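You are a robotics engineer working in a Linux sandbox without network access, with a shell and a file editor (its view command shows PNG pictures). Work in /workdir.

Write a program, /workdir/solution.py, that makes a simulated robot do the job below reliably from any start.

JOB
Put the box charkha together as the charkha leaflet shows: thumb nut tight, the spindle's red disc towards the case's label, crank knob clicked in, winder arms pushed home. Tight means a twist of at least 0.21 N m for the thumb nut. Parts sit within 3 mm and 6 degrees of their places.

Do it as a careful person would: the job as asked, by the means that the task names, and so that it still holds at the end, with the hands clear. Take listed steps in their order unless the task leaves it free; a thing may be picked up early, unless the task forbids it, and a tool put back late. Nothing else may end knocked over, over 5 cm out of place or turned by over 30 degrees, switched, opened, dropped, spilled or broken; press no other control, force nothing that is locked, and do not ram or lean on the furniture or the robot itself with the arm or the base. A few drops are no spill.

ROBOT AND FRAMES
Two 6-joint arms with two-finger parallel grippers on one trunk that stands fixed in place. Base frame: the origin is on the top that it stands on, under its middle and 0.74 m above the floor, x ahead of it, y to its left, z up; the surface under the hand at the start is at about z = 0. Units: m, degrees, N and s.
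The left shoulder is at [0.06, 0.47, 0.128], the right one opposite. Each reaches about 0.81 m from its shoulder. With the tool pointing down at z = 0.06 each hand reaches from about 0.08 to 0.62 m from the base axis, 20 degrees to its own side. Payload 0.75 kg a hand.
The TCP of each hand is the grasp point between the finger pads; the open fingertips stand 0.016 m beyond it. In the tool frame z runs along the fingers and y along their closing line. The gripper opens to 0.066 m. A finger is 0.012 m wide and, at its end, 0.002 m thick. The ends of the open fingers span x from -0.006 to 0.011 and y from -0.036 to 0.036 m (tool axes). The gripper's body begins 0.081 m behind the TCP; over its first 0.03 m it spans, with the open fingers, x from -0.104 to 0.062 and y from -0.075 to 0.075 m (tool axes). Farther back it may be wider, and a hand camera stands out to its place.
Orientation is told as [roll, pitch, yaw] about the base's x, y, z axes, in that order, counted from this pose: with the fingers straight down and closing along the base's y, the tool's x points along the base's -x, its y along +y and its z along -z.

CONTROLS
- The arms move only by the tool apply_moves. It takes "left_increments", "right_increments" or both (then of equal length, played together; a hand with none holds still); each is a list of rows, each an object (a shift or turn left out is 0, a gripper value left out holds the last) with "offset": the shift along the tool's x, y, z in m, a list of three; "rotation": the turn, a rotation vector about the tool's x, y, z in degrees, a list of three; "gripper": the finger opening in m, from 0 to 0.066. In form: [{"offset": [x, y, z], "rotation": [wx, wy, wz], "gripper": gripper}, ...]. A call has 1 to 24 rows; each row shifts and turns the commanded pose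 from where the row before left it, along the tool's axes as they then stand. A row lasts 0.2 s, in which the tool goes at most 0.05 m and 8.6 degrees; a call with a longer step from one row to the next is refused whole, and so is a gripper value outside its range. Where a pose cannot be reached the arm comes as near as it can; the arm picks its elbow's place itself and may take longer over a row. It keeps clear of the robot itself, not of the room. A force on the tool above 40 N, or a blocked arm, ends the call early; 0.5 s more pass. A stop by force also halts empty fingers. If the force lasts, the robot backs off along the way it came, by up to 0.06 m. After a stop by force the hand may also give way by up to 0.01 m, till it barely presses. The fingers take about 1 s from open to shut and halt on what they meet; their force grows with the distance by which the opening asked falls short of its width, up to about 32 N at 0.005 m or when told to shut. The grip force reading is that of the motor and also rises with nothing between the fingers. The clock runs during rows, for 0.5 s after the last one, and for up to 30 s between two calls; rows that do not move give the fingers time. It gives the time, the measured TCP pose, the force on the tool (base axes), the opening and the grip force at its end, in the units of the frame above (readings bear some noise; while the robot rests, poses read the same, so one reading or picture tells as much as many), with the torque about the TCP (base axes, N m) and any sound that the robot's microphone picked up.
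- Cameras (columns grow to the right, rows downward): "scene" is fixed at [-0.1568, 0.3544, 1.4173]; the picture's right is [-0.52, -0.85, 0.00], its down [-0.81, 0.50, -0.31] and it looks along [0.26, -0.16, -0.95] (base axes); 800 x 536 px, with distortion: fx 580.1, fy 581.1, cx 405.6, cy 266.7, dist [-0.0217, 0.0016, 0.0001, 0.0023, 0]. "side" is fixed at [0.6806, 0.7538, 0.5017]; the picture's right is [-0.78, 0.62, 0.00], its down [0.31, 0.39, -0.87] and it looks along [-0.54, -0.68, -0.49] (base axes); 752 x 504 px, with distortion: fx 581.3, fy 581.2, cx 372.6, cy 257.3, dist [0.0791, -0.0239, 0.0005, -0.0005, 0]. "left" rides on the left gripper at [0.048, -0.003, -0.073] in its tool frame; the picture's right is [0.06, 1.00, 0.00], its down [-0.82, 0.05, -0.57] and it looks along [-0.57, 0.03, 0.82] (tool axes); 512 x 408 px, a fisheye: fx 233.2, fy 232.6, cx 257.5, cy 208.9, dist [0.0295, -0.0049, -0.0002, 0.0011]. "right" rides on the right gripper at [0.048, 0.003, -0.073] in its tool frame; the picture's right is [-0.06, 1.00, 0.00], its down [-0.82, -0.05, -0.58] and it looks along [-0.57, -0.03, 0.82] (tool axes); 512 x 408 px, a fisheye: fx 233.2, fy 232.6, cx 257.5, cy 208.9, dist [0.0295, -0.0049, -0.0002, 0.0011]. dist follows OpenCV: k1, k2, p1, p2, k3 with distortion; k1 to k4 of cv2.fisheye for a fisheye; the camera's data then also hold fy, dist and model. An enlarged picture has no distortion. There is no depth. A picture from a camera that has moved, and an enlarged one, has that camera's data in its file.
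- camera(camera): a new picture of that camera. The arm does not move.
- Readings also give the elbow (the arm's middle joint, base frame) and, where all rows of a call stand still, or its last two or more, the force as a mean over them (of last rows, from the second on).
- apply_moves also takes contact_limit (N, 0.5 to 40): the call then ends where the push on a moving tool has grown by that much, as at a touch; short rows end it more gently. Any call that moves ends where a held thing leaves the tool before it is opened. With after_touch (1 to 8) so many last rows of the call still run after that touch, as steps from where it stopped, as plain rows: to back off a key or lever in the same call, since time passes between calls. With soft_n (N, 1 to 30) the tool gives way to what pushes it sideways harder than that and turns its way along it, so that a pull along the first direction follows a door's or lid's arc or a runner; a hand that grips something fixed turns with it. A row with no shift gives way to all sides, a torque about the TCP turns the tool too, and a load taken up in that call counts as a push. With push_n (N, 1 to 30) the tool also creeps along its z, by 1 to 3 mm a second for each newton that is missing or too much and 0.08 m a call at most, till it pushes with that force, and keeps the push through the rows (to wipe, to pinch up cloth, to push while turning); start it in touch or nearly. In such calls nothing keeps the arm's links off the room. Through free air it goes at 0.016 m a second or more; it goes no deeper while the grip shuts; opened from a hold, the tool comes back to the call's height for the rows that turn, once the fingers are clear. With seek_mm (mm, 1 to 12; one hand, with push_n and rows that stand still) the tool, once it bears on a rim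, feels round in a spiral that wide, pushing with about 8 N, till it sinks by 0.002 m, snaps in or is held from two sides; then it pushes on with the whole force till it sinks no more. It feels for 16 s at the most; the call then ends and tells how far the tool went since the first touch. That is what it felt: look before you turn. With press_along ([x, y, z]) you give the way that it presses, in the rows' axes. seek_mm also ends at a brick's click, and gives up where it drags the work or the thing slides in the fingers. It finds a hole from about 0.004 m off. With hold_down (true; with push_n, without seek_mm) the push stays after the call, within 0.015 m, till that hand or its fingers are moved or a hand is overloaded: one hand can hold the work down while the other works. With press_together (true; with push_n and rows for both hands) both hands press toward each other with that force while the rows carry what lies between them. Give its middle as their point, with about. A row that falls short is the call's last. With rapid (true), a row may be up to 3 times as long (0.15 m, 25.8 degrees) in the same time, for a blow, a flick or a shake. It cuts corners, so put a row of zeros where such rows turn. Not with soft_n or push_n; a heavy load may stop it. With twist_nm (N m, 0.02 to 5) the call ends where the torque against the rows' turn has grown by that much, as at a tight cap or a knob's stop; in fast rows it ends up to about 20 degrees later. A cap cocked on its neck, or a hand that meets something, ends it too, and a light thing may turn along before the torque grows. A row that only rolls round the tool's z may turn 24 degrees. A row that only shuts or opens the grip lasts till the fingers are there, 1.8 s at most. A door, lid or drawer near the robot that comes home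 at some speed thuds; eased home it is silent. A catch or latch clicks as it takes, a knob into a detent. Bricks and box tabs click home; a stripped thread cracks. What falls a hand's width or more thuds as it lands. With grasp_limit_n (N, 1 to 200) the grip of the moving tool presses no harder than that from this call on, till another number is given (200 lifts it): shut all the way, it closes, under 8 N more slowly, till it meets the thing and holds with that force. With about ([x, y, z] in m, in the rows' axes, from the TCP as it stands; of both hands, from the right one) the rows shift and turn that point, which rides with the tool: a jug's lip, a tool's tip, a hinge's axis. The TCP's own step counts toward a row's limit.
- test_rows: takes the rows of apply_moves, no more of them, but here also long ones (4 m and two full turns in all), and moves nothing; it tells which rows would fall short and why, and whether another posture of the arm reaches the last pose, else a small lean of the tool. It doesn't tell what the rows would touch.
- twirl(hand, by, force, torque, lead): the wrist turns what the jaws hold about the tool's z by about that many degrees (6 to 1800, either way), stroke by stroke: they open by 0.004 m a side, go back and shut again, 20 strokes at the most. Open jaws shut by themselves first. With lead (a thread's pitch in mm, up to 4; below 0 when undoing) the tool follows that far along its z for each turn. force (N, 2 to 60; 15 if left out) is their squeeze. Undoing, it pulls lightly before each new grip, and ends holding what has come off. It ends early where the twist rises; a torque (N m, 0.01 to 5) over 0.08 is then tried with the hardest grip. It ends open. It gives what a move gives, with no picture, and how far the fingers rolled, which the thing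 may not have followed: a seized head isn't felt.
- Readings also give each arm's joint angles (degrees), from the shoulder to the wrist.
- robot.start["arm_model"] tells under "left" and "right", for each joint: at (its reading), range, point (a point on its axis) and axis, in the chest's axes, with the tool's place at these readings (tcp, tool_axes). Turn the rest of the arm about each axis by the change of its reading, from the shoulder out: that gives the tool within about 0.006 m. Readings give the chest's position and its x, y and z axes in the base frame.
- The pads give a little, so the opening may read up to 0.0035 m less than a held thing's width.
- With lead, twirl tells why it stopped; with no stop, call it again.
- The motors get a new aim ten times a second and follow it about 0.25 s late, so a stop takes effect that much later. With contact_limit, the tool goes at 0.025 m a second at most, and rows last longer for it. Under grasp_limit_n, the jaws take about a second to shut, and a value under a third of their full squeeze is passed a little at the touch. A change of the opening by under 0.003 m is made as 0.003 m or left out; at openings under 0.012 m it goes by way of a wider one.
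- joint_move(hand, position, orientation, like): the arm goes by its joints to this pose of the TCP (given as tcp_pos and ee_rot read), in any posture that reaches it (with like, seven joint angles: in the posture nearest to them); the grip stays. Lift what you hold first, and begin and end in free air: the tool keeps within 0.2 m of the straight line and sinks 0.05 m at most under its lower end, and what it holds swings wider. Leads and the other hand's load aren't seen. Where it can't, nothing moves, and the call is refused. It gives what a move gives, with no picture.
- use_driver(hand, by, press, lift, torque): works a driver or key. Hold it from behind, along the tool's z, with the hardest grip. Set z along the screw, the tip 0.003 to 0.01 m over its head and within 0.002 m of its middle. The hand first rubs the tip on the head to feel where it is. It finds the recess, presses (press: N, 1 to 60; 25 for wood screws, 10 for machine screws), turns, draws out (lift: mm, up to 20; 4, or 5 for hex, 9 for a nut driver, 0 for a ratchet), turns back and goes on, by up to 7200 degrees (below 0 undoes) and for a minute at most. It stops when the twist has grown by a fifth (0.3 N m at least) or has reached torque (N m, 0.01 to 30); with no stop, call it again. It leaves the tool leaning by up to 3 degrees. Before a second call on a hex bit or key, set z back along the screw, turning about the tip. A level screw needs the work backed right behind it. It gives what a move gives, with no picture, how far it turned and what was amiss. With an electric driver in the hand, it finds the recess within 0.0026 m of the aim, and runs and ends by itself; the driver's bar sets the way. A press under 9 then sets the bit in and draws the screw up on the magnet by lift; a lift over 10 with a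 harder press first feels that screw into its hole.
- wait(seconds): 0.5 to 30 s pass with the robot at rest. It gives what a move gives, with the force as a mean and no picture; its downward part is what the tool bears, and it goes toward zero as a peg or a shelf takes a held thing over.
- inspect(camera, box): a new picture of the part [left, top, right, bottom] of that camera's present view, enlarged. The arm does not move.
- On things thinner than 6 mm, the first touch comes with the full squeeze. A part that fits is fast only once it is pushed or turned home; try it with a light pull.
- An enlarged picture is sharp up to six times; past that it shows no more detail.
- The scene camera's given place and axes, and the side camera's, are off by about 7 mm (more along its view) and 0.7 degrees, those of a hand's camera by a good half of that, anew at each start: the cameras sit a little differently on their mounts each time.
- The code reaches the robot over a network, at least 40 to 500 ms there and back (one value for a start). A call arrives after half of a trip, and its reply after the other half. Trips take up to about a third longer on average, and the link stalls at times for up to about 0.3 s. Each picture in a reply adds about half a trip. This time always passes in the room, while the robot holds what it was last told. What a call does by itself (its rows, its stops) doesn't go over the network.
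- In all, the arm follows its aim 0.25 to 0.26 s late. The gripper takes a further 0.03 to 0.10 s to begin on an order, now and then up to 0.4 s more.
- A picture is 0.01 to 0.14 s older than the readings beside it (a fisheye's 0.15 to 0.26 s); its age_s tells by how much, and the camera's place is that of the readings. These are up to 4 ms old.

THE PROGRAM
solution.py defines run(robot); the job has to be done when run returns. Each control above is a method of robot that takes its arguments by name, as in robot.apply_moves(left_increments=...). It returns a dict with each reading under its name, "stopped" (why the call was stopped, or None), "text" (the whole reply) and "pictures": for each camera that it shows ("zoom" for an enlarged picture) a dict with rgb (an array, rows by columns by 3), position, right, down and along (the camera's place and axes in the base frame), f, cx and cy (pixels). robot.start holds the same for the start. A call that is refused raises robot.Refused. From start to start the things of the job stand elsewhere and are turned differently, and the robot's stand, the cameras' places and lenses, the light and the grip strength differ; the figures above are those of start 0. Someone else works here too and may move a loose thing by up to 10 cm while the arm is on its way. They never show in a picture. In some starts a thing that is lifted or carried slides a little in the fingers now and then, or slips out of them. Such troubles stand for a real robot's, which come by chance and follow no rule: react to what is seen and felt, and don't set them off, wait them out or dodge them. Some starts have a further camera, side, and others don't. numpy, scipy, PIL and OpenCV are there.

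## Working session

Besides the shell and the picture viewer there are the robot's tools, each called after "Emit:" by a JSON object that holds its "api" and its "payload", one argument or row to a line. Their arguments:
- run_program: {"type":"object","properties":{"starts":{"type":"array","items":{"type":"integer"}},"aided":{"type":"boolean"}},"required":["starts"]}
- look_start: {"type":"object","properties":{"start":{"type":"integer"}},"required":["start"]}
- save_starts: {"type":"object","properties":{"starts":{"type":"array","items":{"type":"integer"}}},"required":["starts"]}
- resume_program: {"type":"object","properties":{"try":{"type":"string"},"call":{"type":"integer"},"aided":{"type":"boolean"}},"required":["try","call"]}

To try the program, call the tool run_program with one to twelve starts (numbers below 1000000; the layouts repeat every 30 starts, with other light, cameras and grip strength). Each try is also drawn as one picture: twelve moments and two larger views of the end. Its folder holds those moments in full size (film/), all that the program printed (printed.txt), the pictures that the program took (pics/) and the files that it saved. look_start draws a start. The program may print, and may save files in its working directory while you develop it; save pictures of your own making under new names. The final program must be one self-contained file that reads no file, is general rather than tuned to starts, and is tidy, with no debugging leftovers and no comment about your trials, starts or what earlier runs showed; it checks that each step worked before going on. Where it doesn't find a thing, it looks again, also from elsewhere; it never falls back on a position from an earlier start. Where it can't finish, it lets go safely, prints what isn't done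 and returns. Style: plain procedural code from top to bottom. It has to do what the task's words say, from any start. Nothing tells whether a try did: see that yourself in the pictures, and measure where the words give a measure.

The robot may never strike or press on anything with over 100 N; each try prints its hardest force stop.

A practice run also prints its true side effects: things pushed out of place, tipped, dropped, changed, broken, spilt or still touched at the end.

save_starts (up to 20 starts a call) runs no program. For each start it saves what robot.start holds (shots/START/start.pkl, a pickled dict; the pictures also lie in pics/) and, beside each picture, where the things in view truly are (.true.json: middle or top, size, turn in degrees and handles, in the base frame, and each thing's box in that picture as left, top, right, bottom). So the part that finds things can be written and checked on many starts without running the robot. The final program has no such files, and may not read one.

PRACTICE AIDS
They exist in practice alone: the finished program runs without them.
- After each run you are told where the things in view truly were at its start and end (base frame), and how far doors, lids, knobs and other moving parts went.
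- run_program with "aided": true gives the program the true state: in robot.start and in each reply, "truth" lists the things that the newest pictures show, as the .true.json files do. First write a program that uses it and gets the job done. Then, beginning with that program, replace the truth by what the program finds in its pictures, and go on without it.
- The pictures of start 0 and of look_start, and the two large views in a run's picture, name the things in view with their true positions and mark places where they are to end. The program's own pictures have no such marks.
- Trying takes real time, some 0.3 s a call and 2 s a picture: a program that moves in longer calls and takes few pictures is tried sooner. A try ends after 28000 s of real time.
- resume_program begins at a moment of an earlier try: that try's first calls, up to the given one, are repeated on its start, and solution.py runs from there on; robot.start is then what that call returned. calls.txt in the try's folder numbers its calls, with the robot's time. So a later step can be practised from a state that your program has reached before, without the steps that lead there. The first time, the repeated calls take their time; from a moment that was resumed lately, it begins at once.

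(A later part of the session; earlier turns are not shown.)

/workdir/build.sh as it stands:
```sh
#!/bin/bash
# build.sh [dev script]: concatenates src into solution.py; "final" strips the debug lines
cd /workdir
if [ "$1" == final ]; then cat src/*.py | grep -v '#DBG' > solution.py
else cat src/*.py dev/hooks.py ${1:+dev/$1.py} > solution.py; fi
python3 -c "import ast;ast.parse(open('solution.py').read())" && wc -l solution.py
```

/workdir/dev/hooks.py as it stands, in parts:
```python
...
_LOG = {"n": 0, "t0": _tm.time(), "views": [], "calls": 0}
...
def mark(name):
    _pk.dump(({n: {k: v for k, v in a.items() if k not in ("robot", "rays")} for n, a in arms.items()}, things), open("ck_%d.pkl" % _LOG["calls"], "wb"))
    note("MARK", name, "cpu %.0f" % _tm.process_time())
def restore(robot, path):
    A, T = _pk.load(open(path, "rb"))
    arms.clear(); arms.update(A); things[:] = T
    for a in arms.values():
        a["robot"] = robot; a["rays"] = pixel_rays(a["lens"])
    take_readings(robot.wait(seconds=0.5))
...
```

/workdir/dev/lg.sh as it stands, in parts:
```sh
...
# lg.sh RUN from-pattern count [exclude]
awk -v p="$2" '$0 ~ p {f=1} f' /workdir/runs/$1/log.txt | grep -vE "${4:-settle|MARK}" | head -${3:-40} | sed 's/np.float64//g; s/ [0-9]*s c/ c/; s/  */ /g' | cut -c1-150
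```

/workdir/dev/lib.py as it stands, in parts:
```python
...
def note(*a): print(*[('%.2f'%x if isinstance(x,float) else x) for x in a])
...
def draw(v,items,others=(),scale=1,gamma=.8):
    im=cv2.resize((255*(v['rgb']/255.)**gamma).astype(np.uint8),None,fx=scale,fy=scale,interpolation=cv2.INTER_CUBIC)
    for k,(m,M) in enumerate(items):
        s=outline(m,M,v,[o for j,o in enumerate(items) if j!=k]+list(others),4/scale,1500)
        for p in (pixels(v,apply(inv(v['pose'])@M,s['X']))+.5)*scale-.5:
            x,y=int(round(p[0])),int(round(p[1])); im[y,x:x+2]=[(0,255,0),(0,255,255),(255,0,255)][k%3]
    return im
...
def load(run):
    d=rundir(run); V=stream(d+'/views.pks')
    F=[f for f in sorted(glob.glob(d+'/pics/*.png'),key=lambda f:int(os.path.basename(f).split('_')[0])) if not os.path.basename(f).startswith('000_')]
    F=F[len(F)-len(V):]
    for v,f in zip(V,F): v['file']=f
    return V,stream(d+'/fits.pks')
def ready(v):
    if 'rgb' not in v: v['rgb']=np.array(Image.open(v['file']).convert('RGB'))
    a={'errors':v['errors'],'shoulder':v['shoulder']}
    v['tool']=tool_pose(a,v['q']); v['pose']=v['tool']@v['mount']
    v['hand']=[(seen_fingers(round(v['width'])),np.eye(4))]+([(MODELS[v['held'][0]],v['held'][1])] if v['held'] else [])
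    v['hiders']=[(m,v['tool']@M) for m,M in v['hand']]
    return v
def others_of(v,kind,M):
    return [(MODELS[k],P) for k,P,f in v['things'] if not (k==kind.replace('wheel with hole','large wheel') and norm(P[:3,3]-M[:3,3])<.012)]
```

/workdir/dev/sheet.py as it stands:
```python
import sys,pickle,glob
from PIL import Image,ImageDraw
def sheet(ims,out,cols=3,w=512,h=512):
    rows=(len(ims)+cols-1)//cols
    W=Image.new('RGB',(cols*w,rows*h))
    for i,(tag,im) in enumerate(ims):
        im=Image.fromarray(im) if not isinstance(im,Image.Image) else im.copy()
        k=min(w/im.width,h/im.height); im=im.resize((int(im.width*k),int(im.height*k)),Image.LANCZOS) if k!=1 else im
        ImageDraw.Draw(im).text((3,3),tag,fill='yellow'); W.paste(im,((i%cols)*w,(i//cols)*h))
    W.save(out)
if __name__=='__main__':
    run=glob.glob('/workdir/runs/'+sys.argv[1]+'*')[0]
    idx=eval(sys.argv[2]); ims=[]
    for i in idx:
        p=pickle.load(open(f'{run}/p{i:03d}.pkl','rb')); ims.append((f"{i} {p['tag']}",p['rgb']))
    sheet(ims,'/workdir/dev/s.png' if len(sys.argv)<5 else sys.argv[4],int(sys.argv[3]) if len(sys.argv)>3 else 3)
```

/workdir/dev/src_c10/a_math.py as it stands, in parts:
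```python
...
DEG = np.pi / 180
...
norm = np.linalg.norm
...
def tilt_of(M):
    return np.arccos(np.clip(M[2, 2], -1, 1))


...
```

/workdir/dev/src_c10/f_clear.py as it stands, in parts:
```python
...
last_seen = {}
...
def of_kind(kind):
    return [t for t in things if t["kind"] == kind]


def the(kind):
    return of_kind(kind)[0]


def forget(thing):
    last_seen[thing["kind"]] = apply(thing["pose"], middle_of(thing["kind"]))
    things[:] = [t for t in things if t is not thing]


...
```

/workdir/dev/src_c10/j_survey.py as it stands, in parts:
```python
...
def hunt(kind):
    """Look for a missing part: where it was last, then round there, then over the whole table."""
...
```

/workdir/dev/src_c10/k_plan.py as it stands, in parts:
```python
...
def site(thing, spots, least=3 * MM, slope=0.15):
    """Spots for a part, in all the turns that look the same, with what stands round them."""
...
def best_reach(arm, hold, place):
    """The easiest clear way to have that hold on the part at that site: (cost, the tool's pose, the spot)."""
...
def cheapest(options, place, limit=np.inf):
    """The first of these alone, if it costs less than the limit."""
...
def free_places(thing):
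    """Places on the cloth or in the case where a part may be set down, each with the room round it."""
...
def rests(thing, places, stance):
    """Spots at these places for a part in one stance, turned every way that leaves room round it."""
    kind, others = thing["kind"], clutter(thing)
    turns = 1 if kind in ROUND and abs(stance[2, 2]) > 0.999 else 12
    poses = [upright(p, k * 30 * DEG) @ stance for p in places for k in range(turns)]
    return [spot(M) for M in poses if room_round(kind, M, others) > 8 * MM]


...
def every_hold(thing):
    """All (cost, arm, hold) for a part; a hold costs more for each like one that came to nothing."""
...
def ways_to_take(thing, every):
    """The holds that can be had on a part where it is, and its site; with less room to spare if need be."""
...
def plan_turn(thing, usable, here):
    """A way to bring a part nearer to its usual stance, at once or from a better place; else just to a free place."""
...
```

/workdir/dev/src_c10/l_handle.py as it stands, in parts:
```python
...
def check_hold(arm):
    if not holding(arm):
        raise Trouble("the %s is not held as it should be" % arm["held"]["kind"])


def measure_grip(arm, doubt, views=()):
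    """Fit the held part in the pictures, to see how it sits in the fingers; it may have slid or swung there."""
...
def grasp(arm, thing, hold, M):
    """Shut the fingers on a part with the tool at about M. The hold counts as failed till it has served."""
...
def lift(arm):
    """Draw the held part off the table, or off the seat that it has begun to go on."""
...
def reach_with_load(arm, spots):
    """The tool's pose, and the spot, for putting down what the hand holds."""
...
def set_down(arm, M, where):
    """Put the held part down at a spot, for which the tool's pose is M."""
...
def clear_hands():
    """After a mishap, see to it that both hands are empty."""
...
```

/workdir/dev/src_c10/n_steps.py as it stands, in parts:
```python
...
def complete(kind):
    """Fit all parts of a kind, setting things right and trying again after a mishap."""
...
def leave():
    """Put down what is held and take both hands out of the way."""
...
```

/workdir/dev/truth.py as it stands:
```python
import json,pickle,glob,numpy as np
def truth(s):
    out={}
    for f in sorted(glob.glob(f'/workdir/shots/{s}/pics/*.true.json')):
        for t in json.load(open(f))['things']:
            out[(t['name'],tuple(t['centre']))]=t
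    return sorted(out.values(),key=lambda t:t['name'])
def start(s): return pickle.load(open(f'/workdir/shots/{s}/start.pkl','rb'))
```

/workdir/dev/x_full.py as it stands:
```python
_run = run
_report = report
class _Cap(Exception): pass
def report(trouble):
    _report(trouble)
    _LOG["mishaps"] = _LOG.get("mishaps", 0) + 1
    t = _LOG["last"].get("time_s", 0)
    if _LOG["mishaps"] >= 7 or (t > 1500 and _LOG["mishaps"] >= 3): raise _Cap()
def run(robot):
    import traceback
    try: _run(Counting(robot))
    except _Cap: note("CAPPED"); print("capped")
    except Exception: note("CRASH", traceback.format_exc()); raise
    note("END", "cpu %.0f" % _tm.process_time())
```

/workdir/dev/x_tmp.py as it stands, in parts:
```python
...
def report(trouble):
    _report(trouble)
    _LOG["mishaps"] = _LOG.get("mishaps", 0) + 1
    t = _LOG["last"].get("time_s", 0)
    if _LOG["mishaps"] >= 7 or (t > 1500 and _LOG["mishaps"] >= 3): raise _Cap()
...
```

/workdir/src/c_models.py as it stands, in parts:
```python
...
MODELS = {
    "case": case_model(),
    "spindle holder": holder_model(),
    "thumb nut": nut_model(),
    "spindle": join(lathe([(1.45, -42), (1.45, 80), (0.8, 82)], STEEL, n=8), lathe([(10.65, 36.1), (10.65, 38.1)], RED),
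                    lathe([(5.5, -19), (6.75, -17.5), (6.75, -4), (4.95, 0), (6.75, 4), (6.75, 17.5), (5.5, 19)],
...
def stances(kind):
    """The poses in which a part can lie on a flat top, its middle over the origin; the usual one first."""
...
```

View /workdir/dev/s.png

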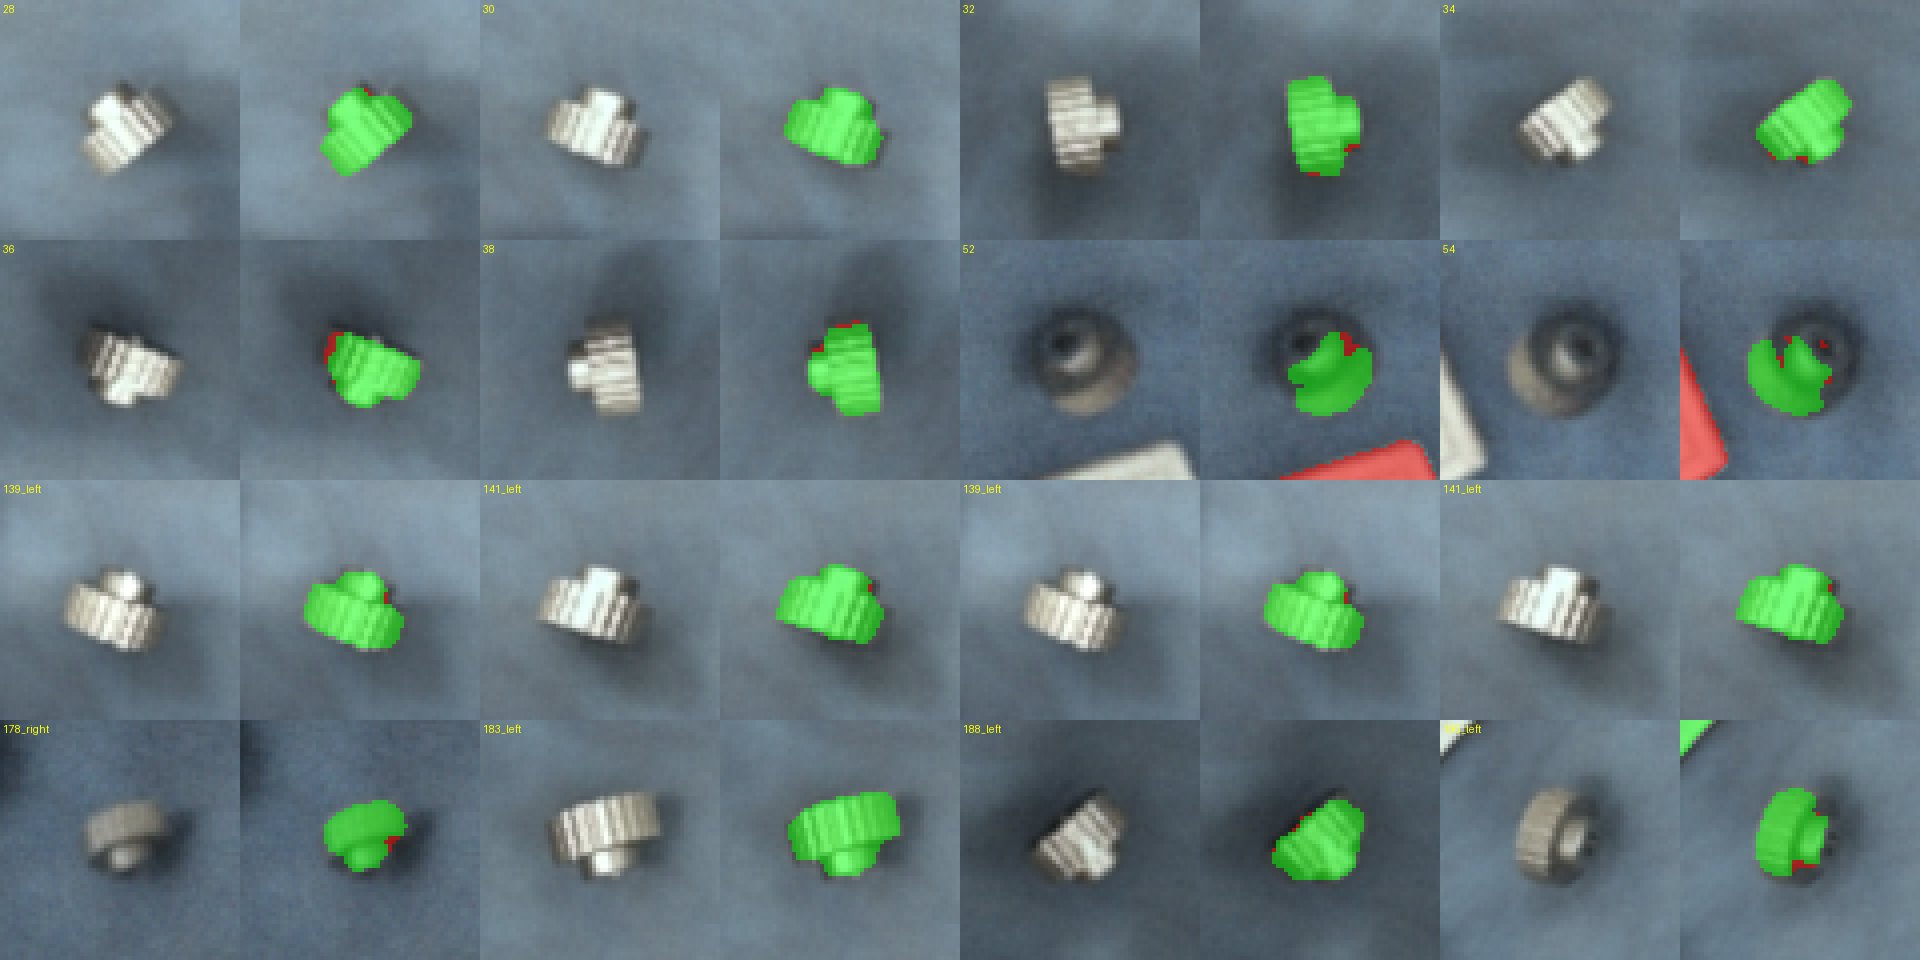

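```bash
cd /workdir && ls runs/040_start103/*.pkl; sed -n '1,3p;170,175p' runs/040_start103/calls.txt; wc -l runs/040_start103/calls.txt; cd dev; timeout 300 python3 t_drop.py 0 14 nut 2>&1 | tail -15
```

```text
runs/040_start103/ck_62.pkl
1 2.6 s apply_moves
2 3.8 s joint_move
3 6.1 s apply_moves
170 287.4 s camera
171 292.0 s apply_moves
172 292.4 s camera
173 308.8 s apply_moves
174 309.9 s joint_move
175 313.0 s apply_moves
243 runs/040_start103/calls.txt
0 L25 nut st2 [ 52. -18.   1.] r2.0/20>l0.2/0 5s
1 L14 nut st2 [13.  3.  1.] r2.5/35>l0.2/0 4s
2 L25 nut st1 [ 45. -13.   2.] r4.2/0>r2.7/37>r3.7/0>r3.9/52>l0.2/0 20s
3 L24 nut st0 [ 18. -21.   0.] r1.5/0>l0.2/0 5s
4 L21 nut st3 [38. -6.  1.] r4.6/7!0>r3.9/52>l0.2/0 11s
5 L20 nut st3 [15.  5.  1.] l4.3/15>l3.8/52>l0.1/0 10s
6 L13 nut st2 [50.  3.  1.] l2.4/16>l1.8/20>l0.1/0 31s
7 L28 nut st2 [ 43. -24.   1.] r2.1/20>l0.2/0 6s
8 L21 nut st1 [ 42. -17.   2.] r4.2/0>r2.7/37>r4.2/37>l0.2/0 13s
9 L12 nut st3 [ 40. -17.   1.] r4.4/52>l0.2/0 5s
10 L23 nut st3 [31.  6.  3.] l3.7/0>l3.7/52>l0.1/0 16s
11 L4 nut st3 [ 34. -20.   1.] r3.7/0>r3.9/52>l0.2/0 15s
12 L18 nut st1 [ 36. -23.   2.] r2.7/37>r3.7/0>r3.9/52>l0.2/0 24s
13 L26 nut st3 [37. -6.  1.] r3.7/0>r3.9/52>l0.2/0 25s
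```

```bash
cd /workdir && cat > dev/x_side2.py <<'E'


def _put(stance, places):
    thing = the("thumb nut")
    usable, here = ways_to_take(thing, every_hold(thing))
    there = site(thing, rests(thing, places, stance))
    _, arm, hold = cheapest(usable, there)
    if arm is None:
        note("cannot put"); return False
    grasp(arm, thing, hold, best_reach(arm, hold, here)[1]); lift(arm); check_hold(arm); measure_grip(arm, 1)
    set_down(arm, *reach_with_load(arm, [best_reach(arm, hold, there)[2]]))
    thing["failed"].pop()
    return True


def _run(robot):
    _LOG["calls"] = 172
    restore(robot, "/workdir/runs/040_start103/ck_62.pkl")
    last_seen["thumb nut"] = np.array([0.47, 0.24, 0.0])
    S = {round(tilt_of(M) / DEG): M for M in stances("thumb nut")}
    hunt("thumb nut")
    mark("hunted")
    for tilt, inside in ((90, True), (180, False)):
        try:
            places = [p for p, r in sorted(free_places(the("thumb nut")), key=lambda f: norm(f[0][:2] - (0.33, 0.05)) - 2 * f[1]) if (p[2] > 0) == inside][:12:3]
            note("SCENARIO", tilt, inside, places[0])
            _put(S[tilt], places)
            note("LEFT AT", the("thumb nut")["pose"][:3, 3], the("thumb nut")["pose"][:3, 2])
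            forget(the("thumb nut"))
            hunt("thumb nut")
            note("FOUND AT", the("thumb nut")["pose"][:3, 3], the("thumb nut")["pose"][:3, 2])
            mark("scenario")
        except Trouble as t:
            report(t); clear_hands()
            if not of_kind("thumb nut"): hunt("thumb nut")
    complete("thumb nut")
    leave()
E
cat dev/x_full.py dev/x_side2.py > dev/x_tmp.py && ./build.sh x_tmp
```

```text
2657 solution.py
```

Emit:
{"api": "resume_program", "payload": {
  "try": "040_start103",
  "call": 172
}}

```text
start 103: the program ran to its end; ended at 708 s after 185 calls; force stops 0; side effects: none; picture: runs/041_start103/film.png
truly, at the start (base frame, m): brass bush middle [0.152, -0.108, 0.006], turned 140.0 degrees; brass bush middle [0.436, -0.064, 0.006], turned 104.0 degrees; large wheel middle [0.223, -0.277, 0.016], turned 75.0 degrees; small wheel middle [0.37, -0.29, 0.02], turned -77.0 degrees; spindle holder middle [0.446, 0.195, 0.023], turned -89.0 degrees; spindle middle [0.427, 0.055, 0.021], turned 172.0 degrees; winder hub middle [0.481, 0.284, 0.021], turned 49.0 degrees; winder arm middle [0.467, 0.423, 0.02], turned -41.0 degrees; winder arm middle [0.128, 0.145, 0.02], turned 98.0 degrees; winder arm middle [0.22, 0.348, 0.02], turned 93.0 degrees; winder arm middle [0.321, 0.367, 0.02], turned 80.0 degrees; crank knob middle [0.189, -0.008, 0.009], turned -146.0 degrees; thumb nut middle [0.499, 0.012, 0.009], turned -102.0 degrees; charkha case middle [0.3, 0.03, 0.043], turned -90.0 degrees; spindle rest middle [0.425, 0.035, 0.013], turned -98.0 degrees; knob block middle [0.49, -0.095, 0.01], turned -90.0 degrees
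truly, at the end (base frame, m): brass bush middle [0.152, -0.108, 0.006], turned 140.0 degrees; brass bush middle [0.436, -0.064, 0.006], turned 104.0 degrees; large wheel middle [0.223, -0.277, 0.016], turned 75.0 degrees; small wheel middle [0.37, -0.29, 0.02], turned -77.0 degrees; spindle holder middle [0.301, 0.161, 0.04], turned -90.0 degrees; spindle middle [0.427, 0.055, 0.021], turned 172.0 degrees; winder hub middle [0.481, 0.284, 0.021], turned 49.0 degrees; winder arm middle [0.467, 0.423, 0.02], turned -41.0 degrees; winder arm middle [0.128, 0.145, 0.02], turned 98.0 degrees; winder arm middle [0.22, 0.348, 0.02], turned 93.0 degrees; winder arm middle [0.321, 0.367, 0.02], turned 80.0 degrees; crank knob middle [0.189, -0.008, 0.009], turned -146.0 degrees; thumb nut middle [0.301, 0.139, 0.037], turned -180.0 degrees; dobby lag middle [0.335, -0.422, 0.009], turned 0.0 degrees; dobby lag middle [0.335, -0.478, 0.009], turned 0.0 degrees; dobby lag middle [0.335, -0.534, 0.009], turned 0.0 degrees
Mishap: the right hand was stopped on its way (stopped in row 5 (right hand): the held thing left the tool; the commanded pose is now the measured one)
```

```bash
cd /workdir && grep -vE "settle" runs/041_start103/log.txt | sed 's/np.float64//g; s/ [0-9]*s c/ c/; s/  */ /g' | cut -c1-170; cd dev; python3 - <<'E'
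from lib import *
V,F=load('041_start103'); ims=[]
for f in F:
    if f['kind']=='thumb nut':
        v=ready([x for x in V if x['n']==f['views'][-1]][0])
        ims.append(('%d %s %.2f'%(v['n'],f['tag'],f['score']),draw(v,[(MODELS['thumb nut'],f['M'])],others_of(v,'thumb nut',f['start']))))
sheet(ims[:24],'s.png',6,330,330)
E
```

```text
[p2 c179] found thumb nut 0.87 [0.47 0.16 0.01] 90.00
[p2 c179] MARK hunted cpu 1
[p2 c179] SCENARIO 90 True [0.33 0.05 0.02]
[p3 c182] look thumb nut [1.62 0.81 0.43 0.21 1.57 0.8 ] [ 0.26 -0.07 0.16] [-0.34 0.3 4.26]
[p3 c184] at grasp [-0.48 0.62 -0.98]
[p4 c188] grip thumb nut 0.69 [-0.03 -0.64 0.33] [-0.06 0.18 0.31] w 26.70
[p5 c191] grip thumb nut 0.74 [ 0.06 -0.01 -0.05] [-0.09 -0.05 0.06] w 26.70
[p5 c193] set down [-0.26 0.23 0.05]
[p6 c197] look thumb nut [1.54 0.77 0.29 0.15 0.41 0.21] [ 7.62 4.91 -0.68] [-0.26 -0.29 -0.05]
[p6 c197] LEFT AT [ 0.3 -0.01 0.03] [-0.58 0.81 -0.01]
[p8 c205] found thumb nut 0.72 [ 0.3 -0.01 0.03] 90.01
[p8 c205] FOUND AT [ 0.3 -0.01 0.03] [-0.57 0.82 -0. ]
[p8 c205] MARK scenario cpu 7
[p8 c205] SCENARIO 180 False [0.46 0.18 0. ]
[p8 c205] cannot put
[p8 c205] LEFT AT [ 0.3 -0.01 0.03] [-0.57 0.82 -0. ]
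[p10 c213] found thumb nut 0.77 [ 0.3 -0.01 0.03] 89.80
[p10 c213] FOUND AT [ 0.3 -0.01 0.03] [-0.57 0.82 0. ]
[p10 c213] MARK scenario cpu 9
[p10 c213] plan thumb nut 3.66 right [ 0.45 -0.3 0.01] width 27.70 depth 0.00 least 3.00 tilt 0.20
[p11 c218] look thumb nut [1.47 0.73 0.36 0.2 1.44 0.74] [-0.26 -0.15 0.2 ] [0.34 0.2 1.2 ]
[p11 c222] at grasp [-0.67 -0.09 0.02]
[p12 c226] grip thumb nut 0.69 [-0.47 0.03 0.61] [ 0.02 -0.18 0.17] w 26.20
[p13 c230] grip thumb nut 0.67 [ 0.07 -0.01 -0.22] [0. 0.05 0.02] w 26.20
[p13 c232] set down [ 0.18 0.28 -1.82]
[p14 c236] look thumb nut [1.3 0.65 0.26 0.15 1.28 0.65] [-0.33 0.33 -0.75] [-0.2 -0.43 0.05]
[p14 c236] plan thumb nut 3.92 right [0.33 0.02 0.02] width 27.70 depth 0.00 least 3.00 tilt 52.02
[p15 c240] look thumb nut [1.26 0.63 0.4 0.2 1.26 0.65] [ 0.3 0.55 -0.76] [ 0.53 1.09 -0. ]
[p15 c243] at grasp [-0.5 -0.19 -1.41]
[p16 c247] grip thumb nut 0.53 [ 0.74 0.35 -0.23] [ 0.02 -0.43 0.01] w 26.20
[p16 c248] cut short right stopped in row 5 (right hand): the held thing left the tool; the commanded pose is now the measured one []
[p16 c248] TROUBLE the right hand was stopped on its way (stopped in row 5 (right hand): the held thing left the tool; the commanded pose is now the measured one)
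[p16 c248] MARK trouble cpu 32
[p18 c254] found thumb nut 0.88 [ 0.45 -0.3 0. ] 0.00
[p18 c254] plan thumb nut 1.46 right [ 0.28 -0.01 0.02] width 27.70 depth 0.00 least 3.00 tilt 0.00
[p19 c257] look thumb nut [1.35 0.68] [-0.7 -0.29 -1.39] [-0.02 0.01 0.22]
[p19 c259] at grasp [-0.17 -0.18 -0.15]
[p20 c263] grip thumb nut 0.58 [ 0.19 0.11 -0.09] [-0.11 0.39 0.12] w 26.70
[p21 c266] grip thumb nut 0.55 [ 0.07 -0.01 0.15] [-0.05 1.52 -0.02] w 26.70
[p21 c268] set down [0.62 0.61 0.17]
[p22 c272] look thumb nut [1.33 0.67] [ 0.89 0.74 -0.94] [-0.01 0.01 -0.6 ]
[p22 c272] plan thumb nut 0.18 left goal width 27.70 depth 0.15 least 3.00 tilt 0.02
[p23 c277] look thumb nut [1.44 0.72] [ 0.27 -1.42 0.05] [0.01 0.01 0.24]
[p23 c280] at grasp [ 1.12 0.66 -0.2 ]
[p24 c284] grip thumb nut 0.58 [-0.62 -0.13 0.88] [ 0.25 -1.04 0.2 ] w 26.70
[p24 c284] MARK fetched thumb nut cpu 43
[p26 c288] grip thumb nut 0.64 [ 0.6 -0.04 -0.85] [0.2 0.12 0.13] w 26.70
[p27 c289] case 0.79 [0.78 0.37 0.05] [-0.07 0.21 0.05]
[p27 c289] change [ 1.03 -0.09 -0.74] [ 0. -0.02 -0.18]
[p29 c297] grip thumb nut 0.66 [ 0.04 -0.02 -0.04] [ 0. -0.16 0.02] w 26.70
[p29 c297] case 0.92 [-0.1 0.07 -0.17] [-0. -0.08 0.09]
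[p29 c297] change [-0.01 0.04 -0.22] [-0.06 0.1 -0.11]
[p29 c298] slip on 7.72 [ 1.11 -0.48 6.58] [ 0.9 -0.6 1.6]
[p29 c303] stroke [ 0.46 -1.45 2.28] 0.12 26.50
[p29 c307] stroke [ 0.15 -0.57 1.98] 0.07 27.00
[p29 c311] stroke [-0.24 -0.76 0.98] 0.04 26.20
[p29 c315] stroke [-0.56 0.62 0.67] 0.05 27.00
[p29 c319] stroke [-0.56 0.43 0.66] 0.04 27.00
[p29 c323] stroke [-0.56 0.83 0.56] 0.05 26.20
[p29 c327] stroke [ 0.05 -0.07 0.67] 0.05 27.00
[p29 c330] twists [0. 0.26] 0.05 27.00
[p30 c335] case 0.94 [ 0.65 0.14 -0.12] [ 0.01 -0.1 -0.3 ]
[p31 c336] part thumb nut 0.80 [ 0.28 0.36 -0.32] [-0.01 0.02 -0.02]
[p31 c336] SEATED thumb nut 0.80 [-0.06 0.45 -0.32] [-0.02 0.01 -0.02]
[p31 c336] MARK fitted thumb nut cpu 44
[p32 c339] look thumb nut [1.42 0.71] [-0.06 -0.5 0.78] [ 0. -0. 0.07]
[p32 c341] at grasp [ 0.21 -0.78 0.35]
[p32 c351] twists [0. 0.34 0.27 0.24 0.16 0.06 0.06 0.22 0.39 0.39] 0.05 26.50
[p33 c355] case 0.92 [-0.69 -0.23 0.04] [ 0.01 -0.29 -0.03]
[p34 c356] part thumb nut 0.75 [ 0.16 0.1 -0.02] [-0.09 0.08 0. ]
[p34 c356] SEATED thumb nut 0.75 [ 0.04 0.18 -0.02] [-0.12 -0.01 0. ]
[p34 c356] MARK fitted thumb nut cpu 44
[p34 c357] END cpu 45
```

View /workdir/dev/s.png

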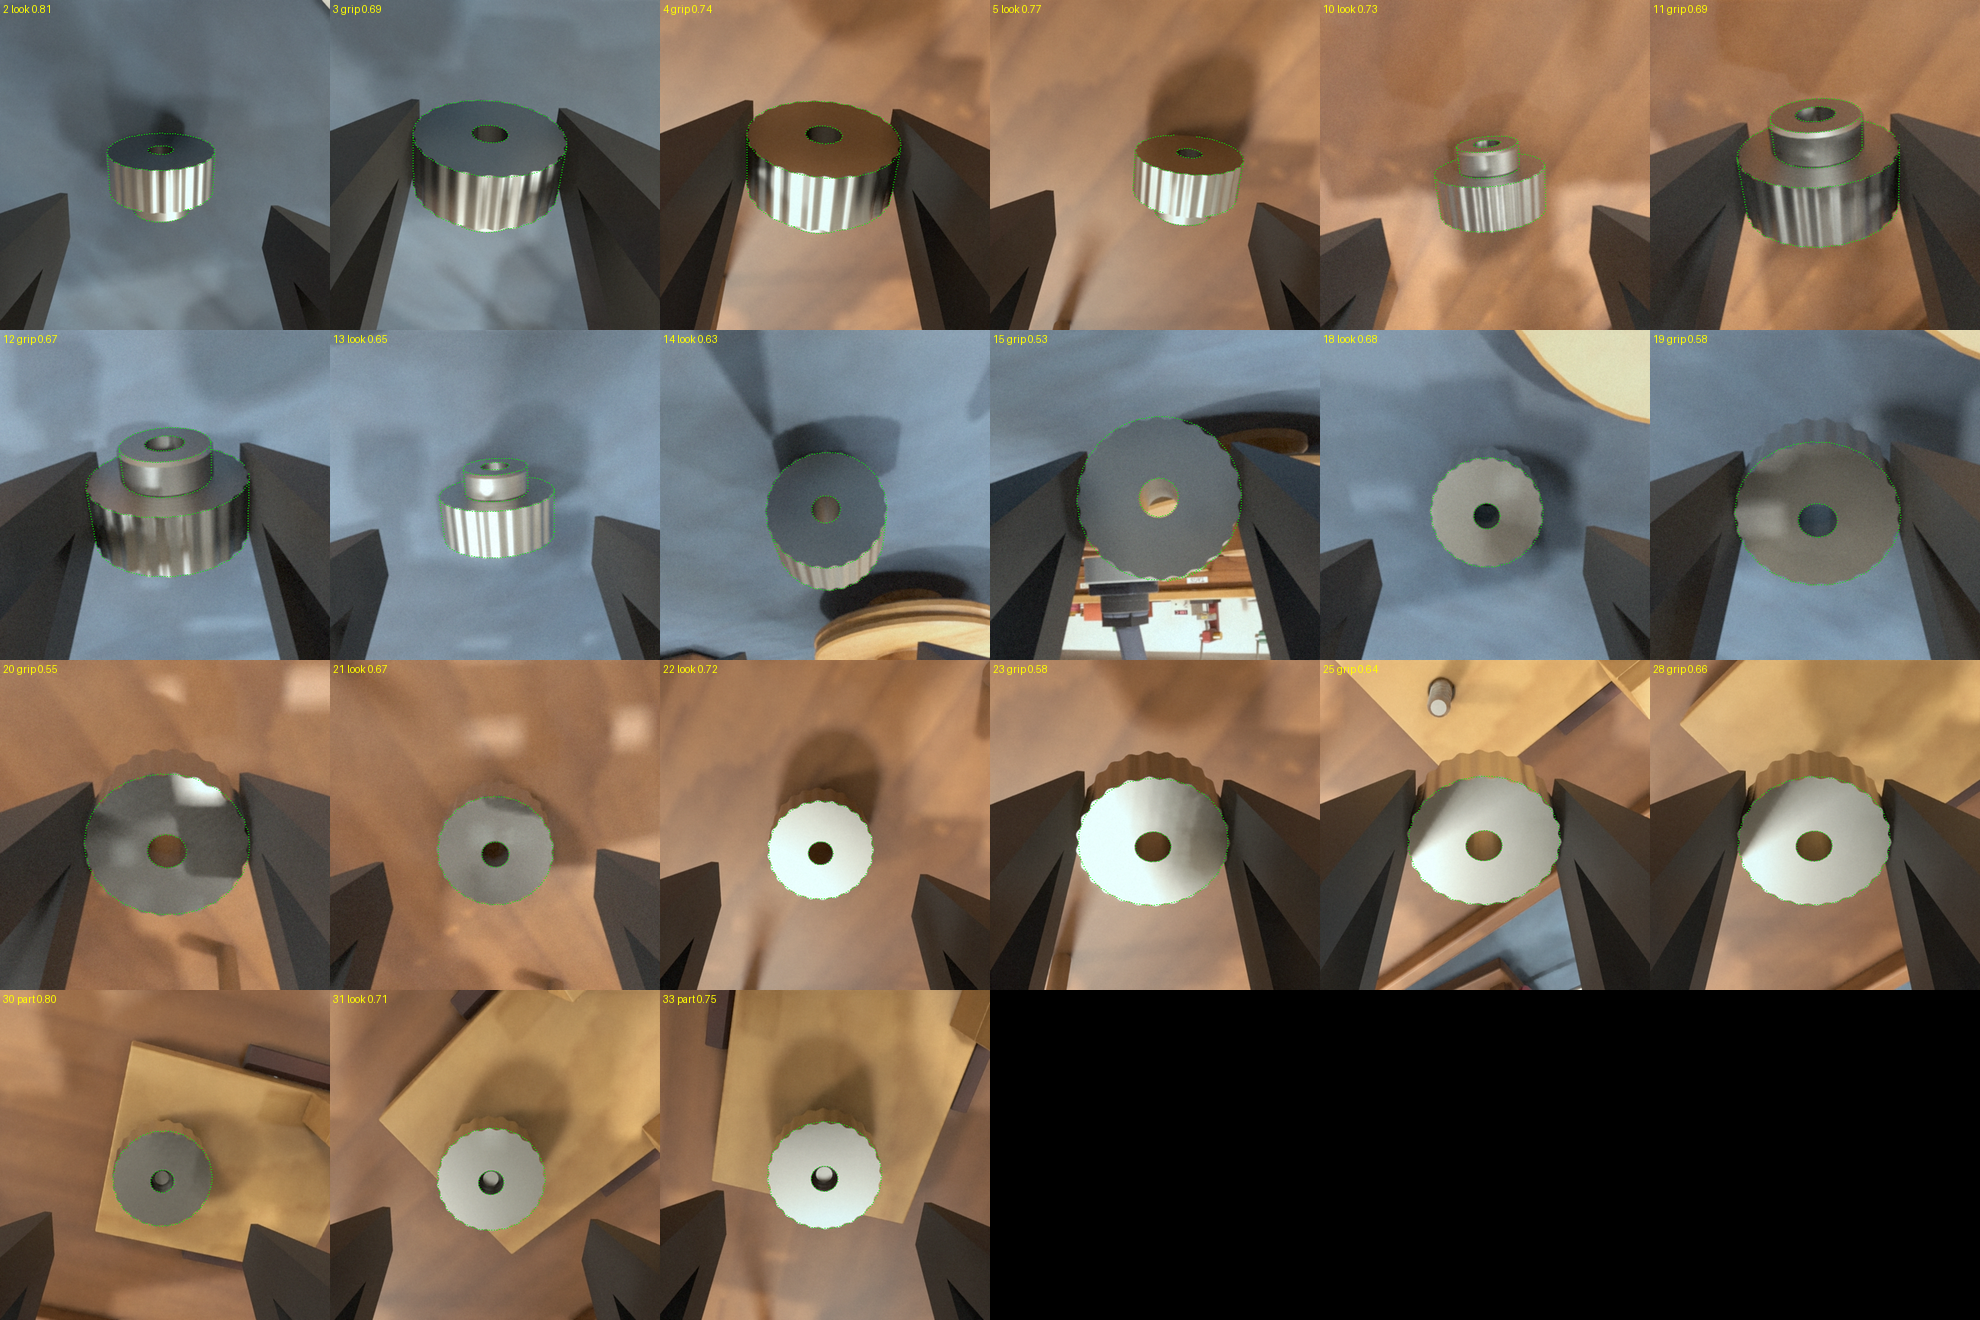

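```bash
cd /workdir && cat > dev/x_side3.py <<'E'


_like = like_usual
def _run(robot):
    global like_usual
    _LOG["calls"] = 213
    restore(robot, "/workdir/runs/041_start103/ck_213.pkl")
    like_usual = lambda kind, M: -_like(kind, M)
    for _ in range(6):
        try:
            clear_hands()
            if not of_kind("thumb nut"): hunt("thumb nut")
            thing = the("thumb nut")
            if thing["pose"][2, 2] < -0.9: break
            usable, here = ways_to_take(thing, every_hold(thing))
            _, arm, hold, stop = plan_turn(thing, usable, here)
            note("TURN", arm["name"], stop["pose"][:3, 3], tilt_of(stop["pose"]) / DEG)
            grasp(arm, thing, hold, best_reach(arm, hold, here)[1]); lift(arm); check_hold(arm); measure_grip(arm, 1)
            set_down(arm, *reach_with_load(arm, [stop]))
            thing["failed"].pop()
        except Trouble as t:
            report(t)
    like_usual = _like
    note("LEFT AT", the("thumb nut")["pose"][:3, 3], the("thumb nut")["pose"][:3, 2])
    forget(the("thumb nut"))
    mark("scenario")
    hunt("thumb nut")
    note("FOUND AT", the("thumb nut")["pose"][:3, 3], the("thumb nut")["pose"][:3, 2])
    complete("thumb nut")
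    leave()
E
cat dev/x_full.py dev/x_side3.py > dev/x_tmp.py && ./build.sh x_tmp
```

```text
2650 solution.py
```

Emit:
{"api": "resume_program", "payload": {
  "try": "041_start103",
  "call": 213
}}

```text
start 103: the program ran to its end; ended at 795 s after 229 calls; force stops 0; side effects: none; picture: runs/042_start103/film.png
truly, at the start (base frame, m): brass bush middle [0.152, -0.108, 0.006], turned 140.0 degrees; brass bush middle [0.436, -0.064, 0.006], turned 104.0 degrees; large wheel middle [0.223, -0.277, 0.016], turned 75.0 degrees; small wheel middle [0.37, -0.29, 0.02], turned -77.0 degrees; spindle holder middle [0.446, 0.195, 0.023], turned -89.0 degrees; spindle middle [0.427, 0.055, 0.021], turned 172.0 degrees; winder hub middle [0.481, 0.284, 0.021], turned 49.0 degrees; winder arm middle [0.467, 0.423, 0.02], turned -41.0 degrees; winder arm middle [0.128, 0.145, 0.02], turned 98.0 degrees; winder arm middle [0.22, 0.348, 0.02], turned 93.0 degrees; winder arm middle [0.321, 0.367, 0.02], turned 80.0 degrees; crank knob middle [0.189, -0.008, 0.009], turned -146.0 degrees; thumb nut middle [0.499, 0.012, 0.009], turned -102.0 degrees; charkha case middle [0.3, 0.03, 0.043], turned -90.0 degrees; spindle rest middle [0.425, 0.035, 0.013], turned -98.0 degrees; knob block middle [0.49, -0.095, 0.01], turned -90.0 degrees
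truly, at the end (base frame, m): brass bush middle [0.152, -0.108, 0.006], turned 140.0 degrees; brass bush middle [0.436, -0.064, 0.006], turned 104.0 degrees; large wheel middle [0.223, -0.277, 0.016], turned 75.0 degrees; small wheel middle [0.37, -0.29, 0.02], turned -77.0 degrees; spindle holder middle [0.3, 0.16, 0.04], turned -90.0 degrees; spindle middle [0.427, 0.055, 0.021], turned 172.0 degrees; winder hub middle [0.481, 0.284, 0.021], turned 49.0 degrees; winder arm middle [0.467, 0.423, 0.02], turned -41.0 degrees; winder arm middle [0.128, 0.145, 0.02], turned 98.0 degrees; winder arm middle [0.22, 0.348, 0.02], turned 93.0 degrees; winder arm middle [0.321, 0.367, 0.02], turned 80.0 degrees; crank knob middle [0.189, -0.008, 0.009], turned -146.0 degrees; thumb nut middle [0.462, -0.298, 0.009], turned 15.0 degrees; dobby lag middle [0.335, -0.422, 0.009], turned 0.0 degrees; dobby lag middle [0.335, -0.478, 0.009], turned 0.0 degrees; dobby lag middle [0.335, -0.534, 0.009], turned 0.0 degrees
Mishap: the thumb nut is not where it was
Mishap: the thumb nut is not where it was
Mishap: the thumb nut is not where it was
Mishap: the thumb nut is not where it was
Mishap: the thumb nut is not where it was
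Mishap: the thumb nut is not to be found
Mishap: the thumb nut is not to be found
capped
```

```bash
cd /workdir && grep -vE "settle" runs/042_start103/log.txt | sed 's/np.float64//g; s/ [0-9]*s c/ c/; s/  */ /g' | cut -c1-170; cd dev; cat > t_sheet.py <<'E'
from lib import *
V,F=load(sys.argv[1]); ims=[]; kind=sys.argv[2]
for f in F:
    if f['kind']==kind:
        v=ready([x for x in V if x['n']==f['views'][-1]][0])
        ims.append(('%d %s %.2f'%(v['n'],f['tag'],f['score']),draw(v,[(MODELS[kind],f['M'])],others_of(v,kind,f['start']))))
sheet(ims[:24],'s.png',6,330,330)
E
python3 t_sheet.py 042_start103 "thumb nut"
```

```text
[p0 c214] TURN right [ 0.47 -0.25 0.01] 90.00
[p1 c219] look thumb nut [1.42 0.71 0.4 0.22 1.37 0.71] [-0.12 -0.32 0.29] [0.43 0.3 1.3 ]
[p1 c221] at grasp [-0.75 -0.56 0.03]
[p2 c225] grip thumb nut 0.69 [-0.51 -0.01 0.48] [0.01 0.02 0.1 ] w 26.20
[p3 c228] grip thumb nut 0.68 [ 0.04 0.04 -0.1 ] [-0.01 -0.18 -0.12] w 26.20
[p3 c230] set down [ 0.04 -1.39 -1.78]
[p4 c234] look thumb nut [1.36 0.68 0.27 0.15 1.33 0.68] [ 0.49 -0.27 -1.45] [ 0.83 0.65 -0.15]
[p4 c234] TURN right [ 0.46 -0.3 0.02] 180.00
[p5 c237] look thumb nut [1.19 0.59 0.3 0.16 1.11 0.57] [-0.08 0.16 -0.83] [-0.14 -0.08 0.11]
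[p5 c239] at grasp [-0.32 1.5 0.94]
[p6 c243] grip thumb nut 0.52 [-0.28 0.01 0.04] [-0.08 -0.5 -0.19] w 26.20
[p7 c247] grip thumb nut 0.57 [0.12 0.05 0.07] [-0.21 1.14 -0.72] w 26.20
[p7 c249] set down [ 1.08 -0.04 -1.76]
[p8 c253] look thumb nut [1.21 0.6 ] [ 0.15 -0.41 -1.64] [ 0. -0.01 0.1 ]
[p8 c253] LEFT AT [ 0.46 -0.3 0.02] [ 0. 0. -1.]
[p8 c253] MARK scenario cpu 13
[p10 c257] found thumb nut 0.90 [ 0.46 -0.3 -0. ] 0.00
[p10 c257] FOUND AT [ 0.46 -0.3 -0. ] [0. 0. 1.]
[p10 c257] plan thumb nut 1.46 right [ 0.28 -0.01 0.02] width 27.70 depth 0.00 least 3.00 tilt 0.00
[p11 c260] look thumb nut [0.79 0.39] [-0.47 0.62 -5.94] [-0.04 0.08 -0.3 ]
[p11 c260] TROUBLE the thumb nut is not where it was
[p11 c260] MARK trouble cpu 15
[p13 c264] found thumb nut 0.90 [ 0.46 -0.3 -0. ] 0.00
[p13 c264] plan thumb nut 1.46 right [ 0.28 -0.01 0.02] width 27.70 depth 0.00 least 3.00 tilt 0.00
[p14 c267] look thumb nut [0.84 0.42] [-0.91 0.39 -5.93] [-0.04 0.09 -0.18]
[p14 c267] TROUBLE the thumb nut is not where it was
[p14 c267] MARK trouble cpu 17
[p16 c271] found thumb nut 0.90 [ 0.46 -0.3 -0. ] 0.00
[p16 c271] plan thumb nut 1.46 right [ 0.28 -0.01 0.02] width 27.70 depth 0.00 least 3.00 tilt 0.00
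[p17 c274] look thumb nut [0.76 0.35] [-1.08 0.43 -6.03] [-0.04 0.07 0.15]
[p17 c274] TROUBLE the thumb nut is not where it was
[p17 c274] MARK trouble cpu 19
[p19 c278] found thumb nut 0.88 [ 0.46 -0.3 -0. ] 0.00
[p19 c278] plan thumb nut 1.46 right [ 0.28 -0.01 0.02] width 27.70 depth 0.00 least 3.00 tilt 0.00
[p20 c281] look thumb nut [0.83 0.43] [-1.13 0.31 -6.01] [-0.04 0.08 -0.19]
[p20 c281] TROUBLE the thumb nut is not where it was
[p20 c281] MARK trouble cpu 21
[p26 c293] found thumb nut 0.94 [ 0.46 -0.3 -0. ] 0.00
[p26 c293] plan thumb nut 1.46 right [ 0.28 -0.01 0.02] width 27.70 depth 0.00 least 3.00 tilt 0.00
[p27 c296] look thumb nut [0.84 0.42] [-1.19 1.86 -5.72] [-0.04 0.08 0.12]
[p27 c296] TROUBLE the thumb nut is not where it was
[p27 c296] MARK trouble cpu 25
[p57 c359] cut short left None ["left hand out of reach, approached as far as the arm can: row 14 (row 14: the arm would meet the robot's body; short by 0.013 m and 3.0 d
[p61 c368] TROUBLE the thumb nut is not to be found
[p61 c368] MARK trouble cpu 39
[p91 c433] cut short left None ["left hand out of reach, approached as far as the arm can: row 14 (row 14: the arm would meet the robot's body; short by 0.016 m and 4.0 d
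[p95 c442] TROUBLE the thumb nut is not to be found
[p95 c442] MARK trouble cpu 54
[p95 c442] CAPPED
[p95 c442] END cpu 54
```

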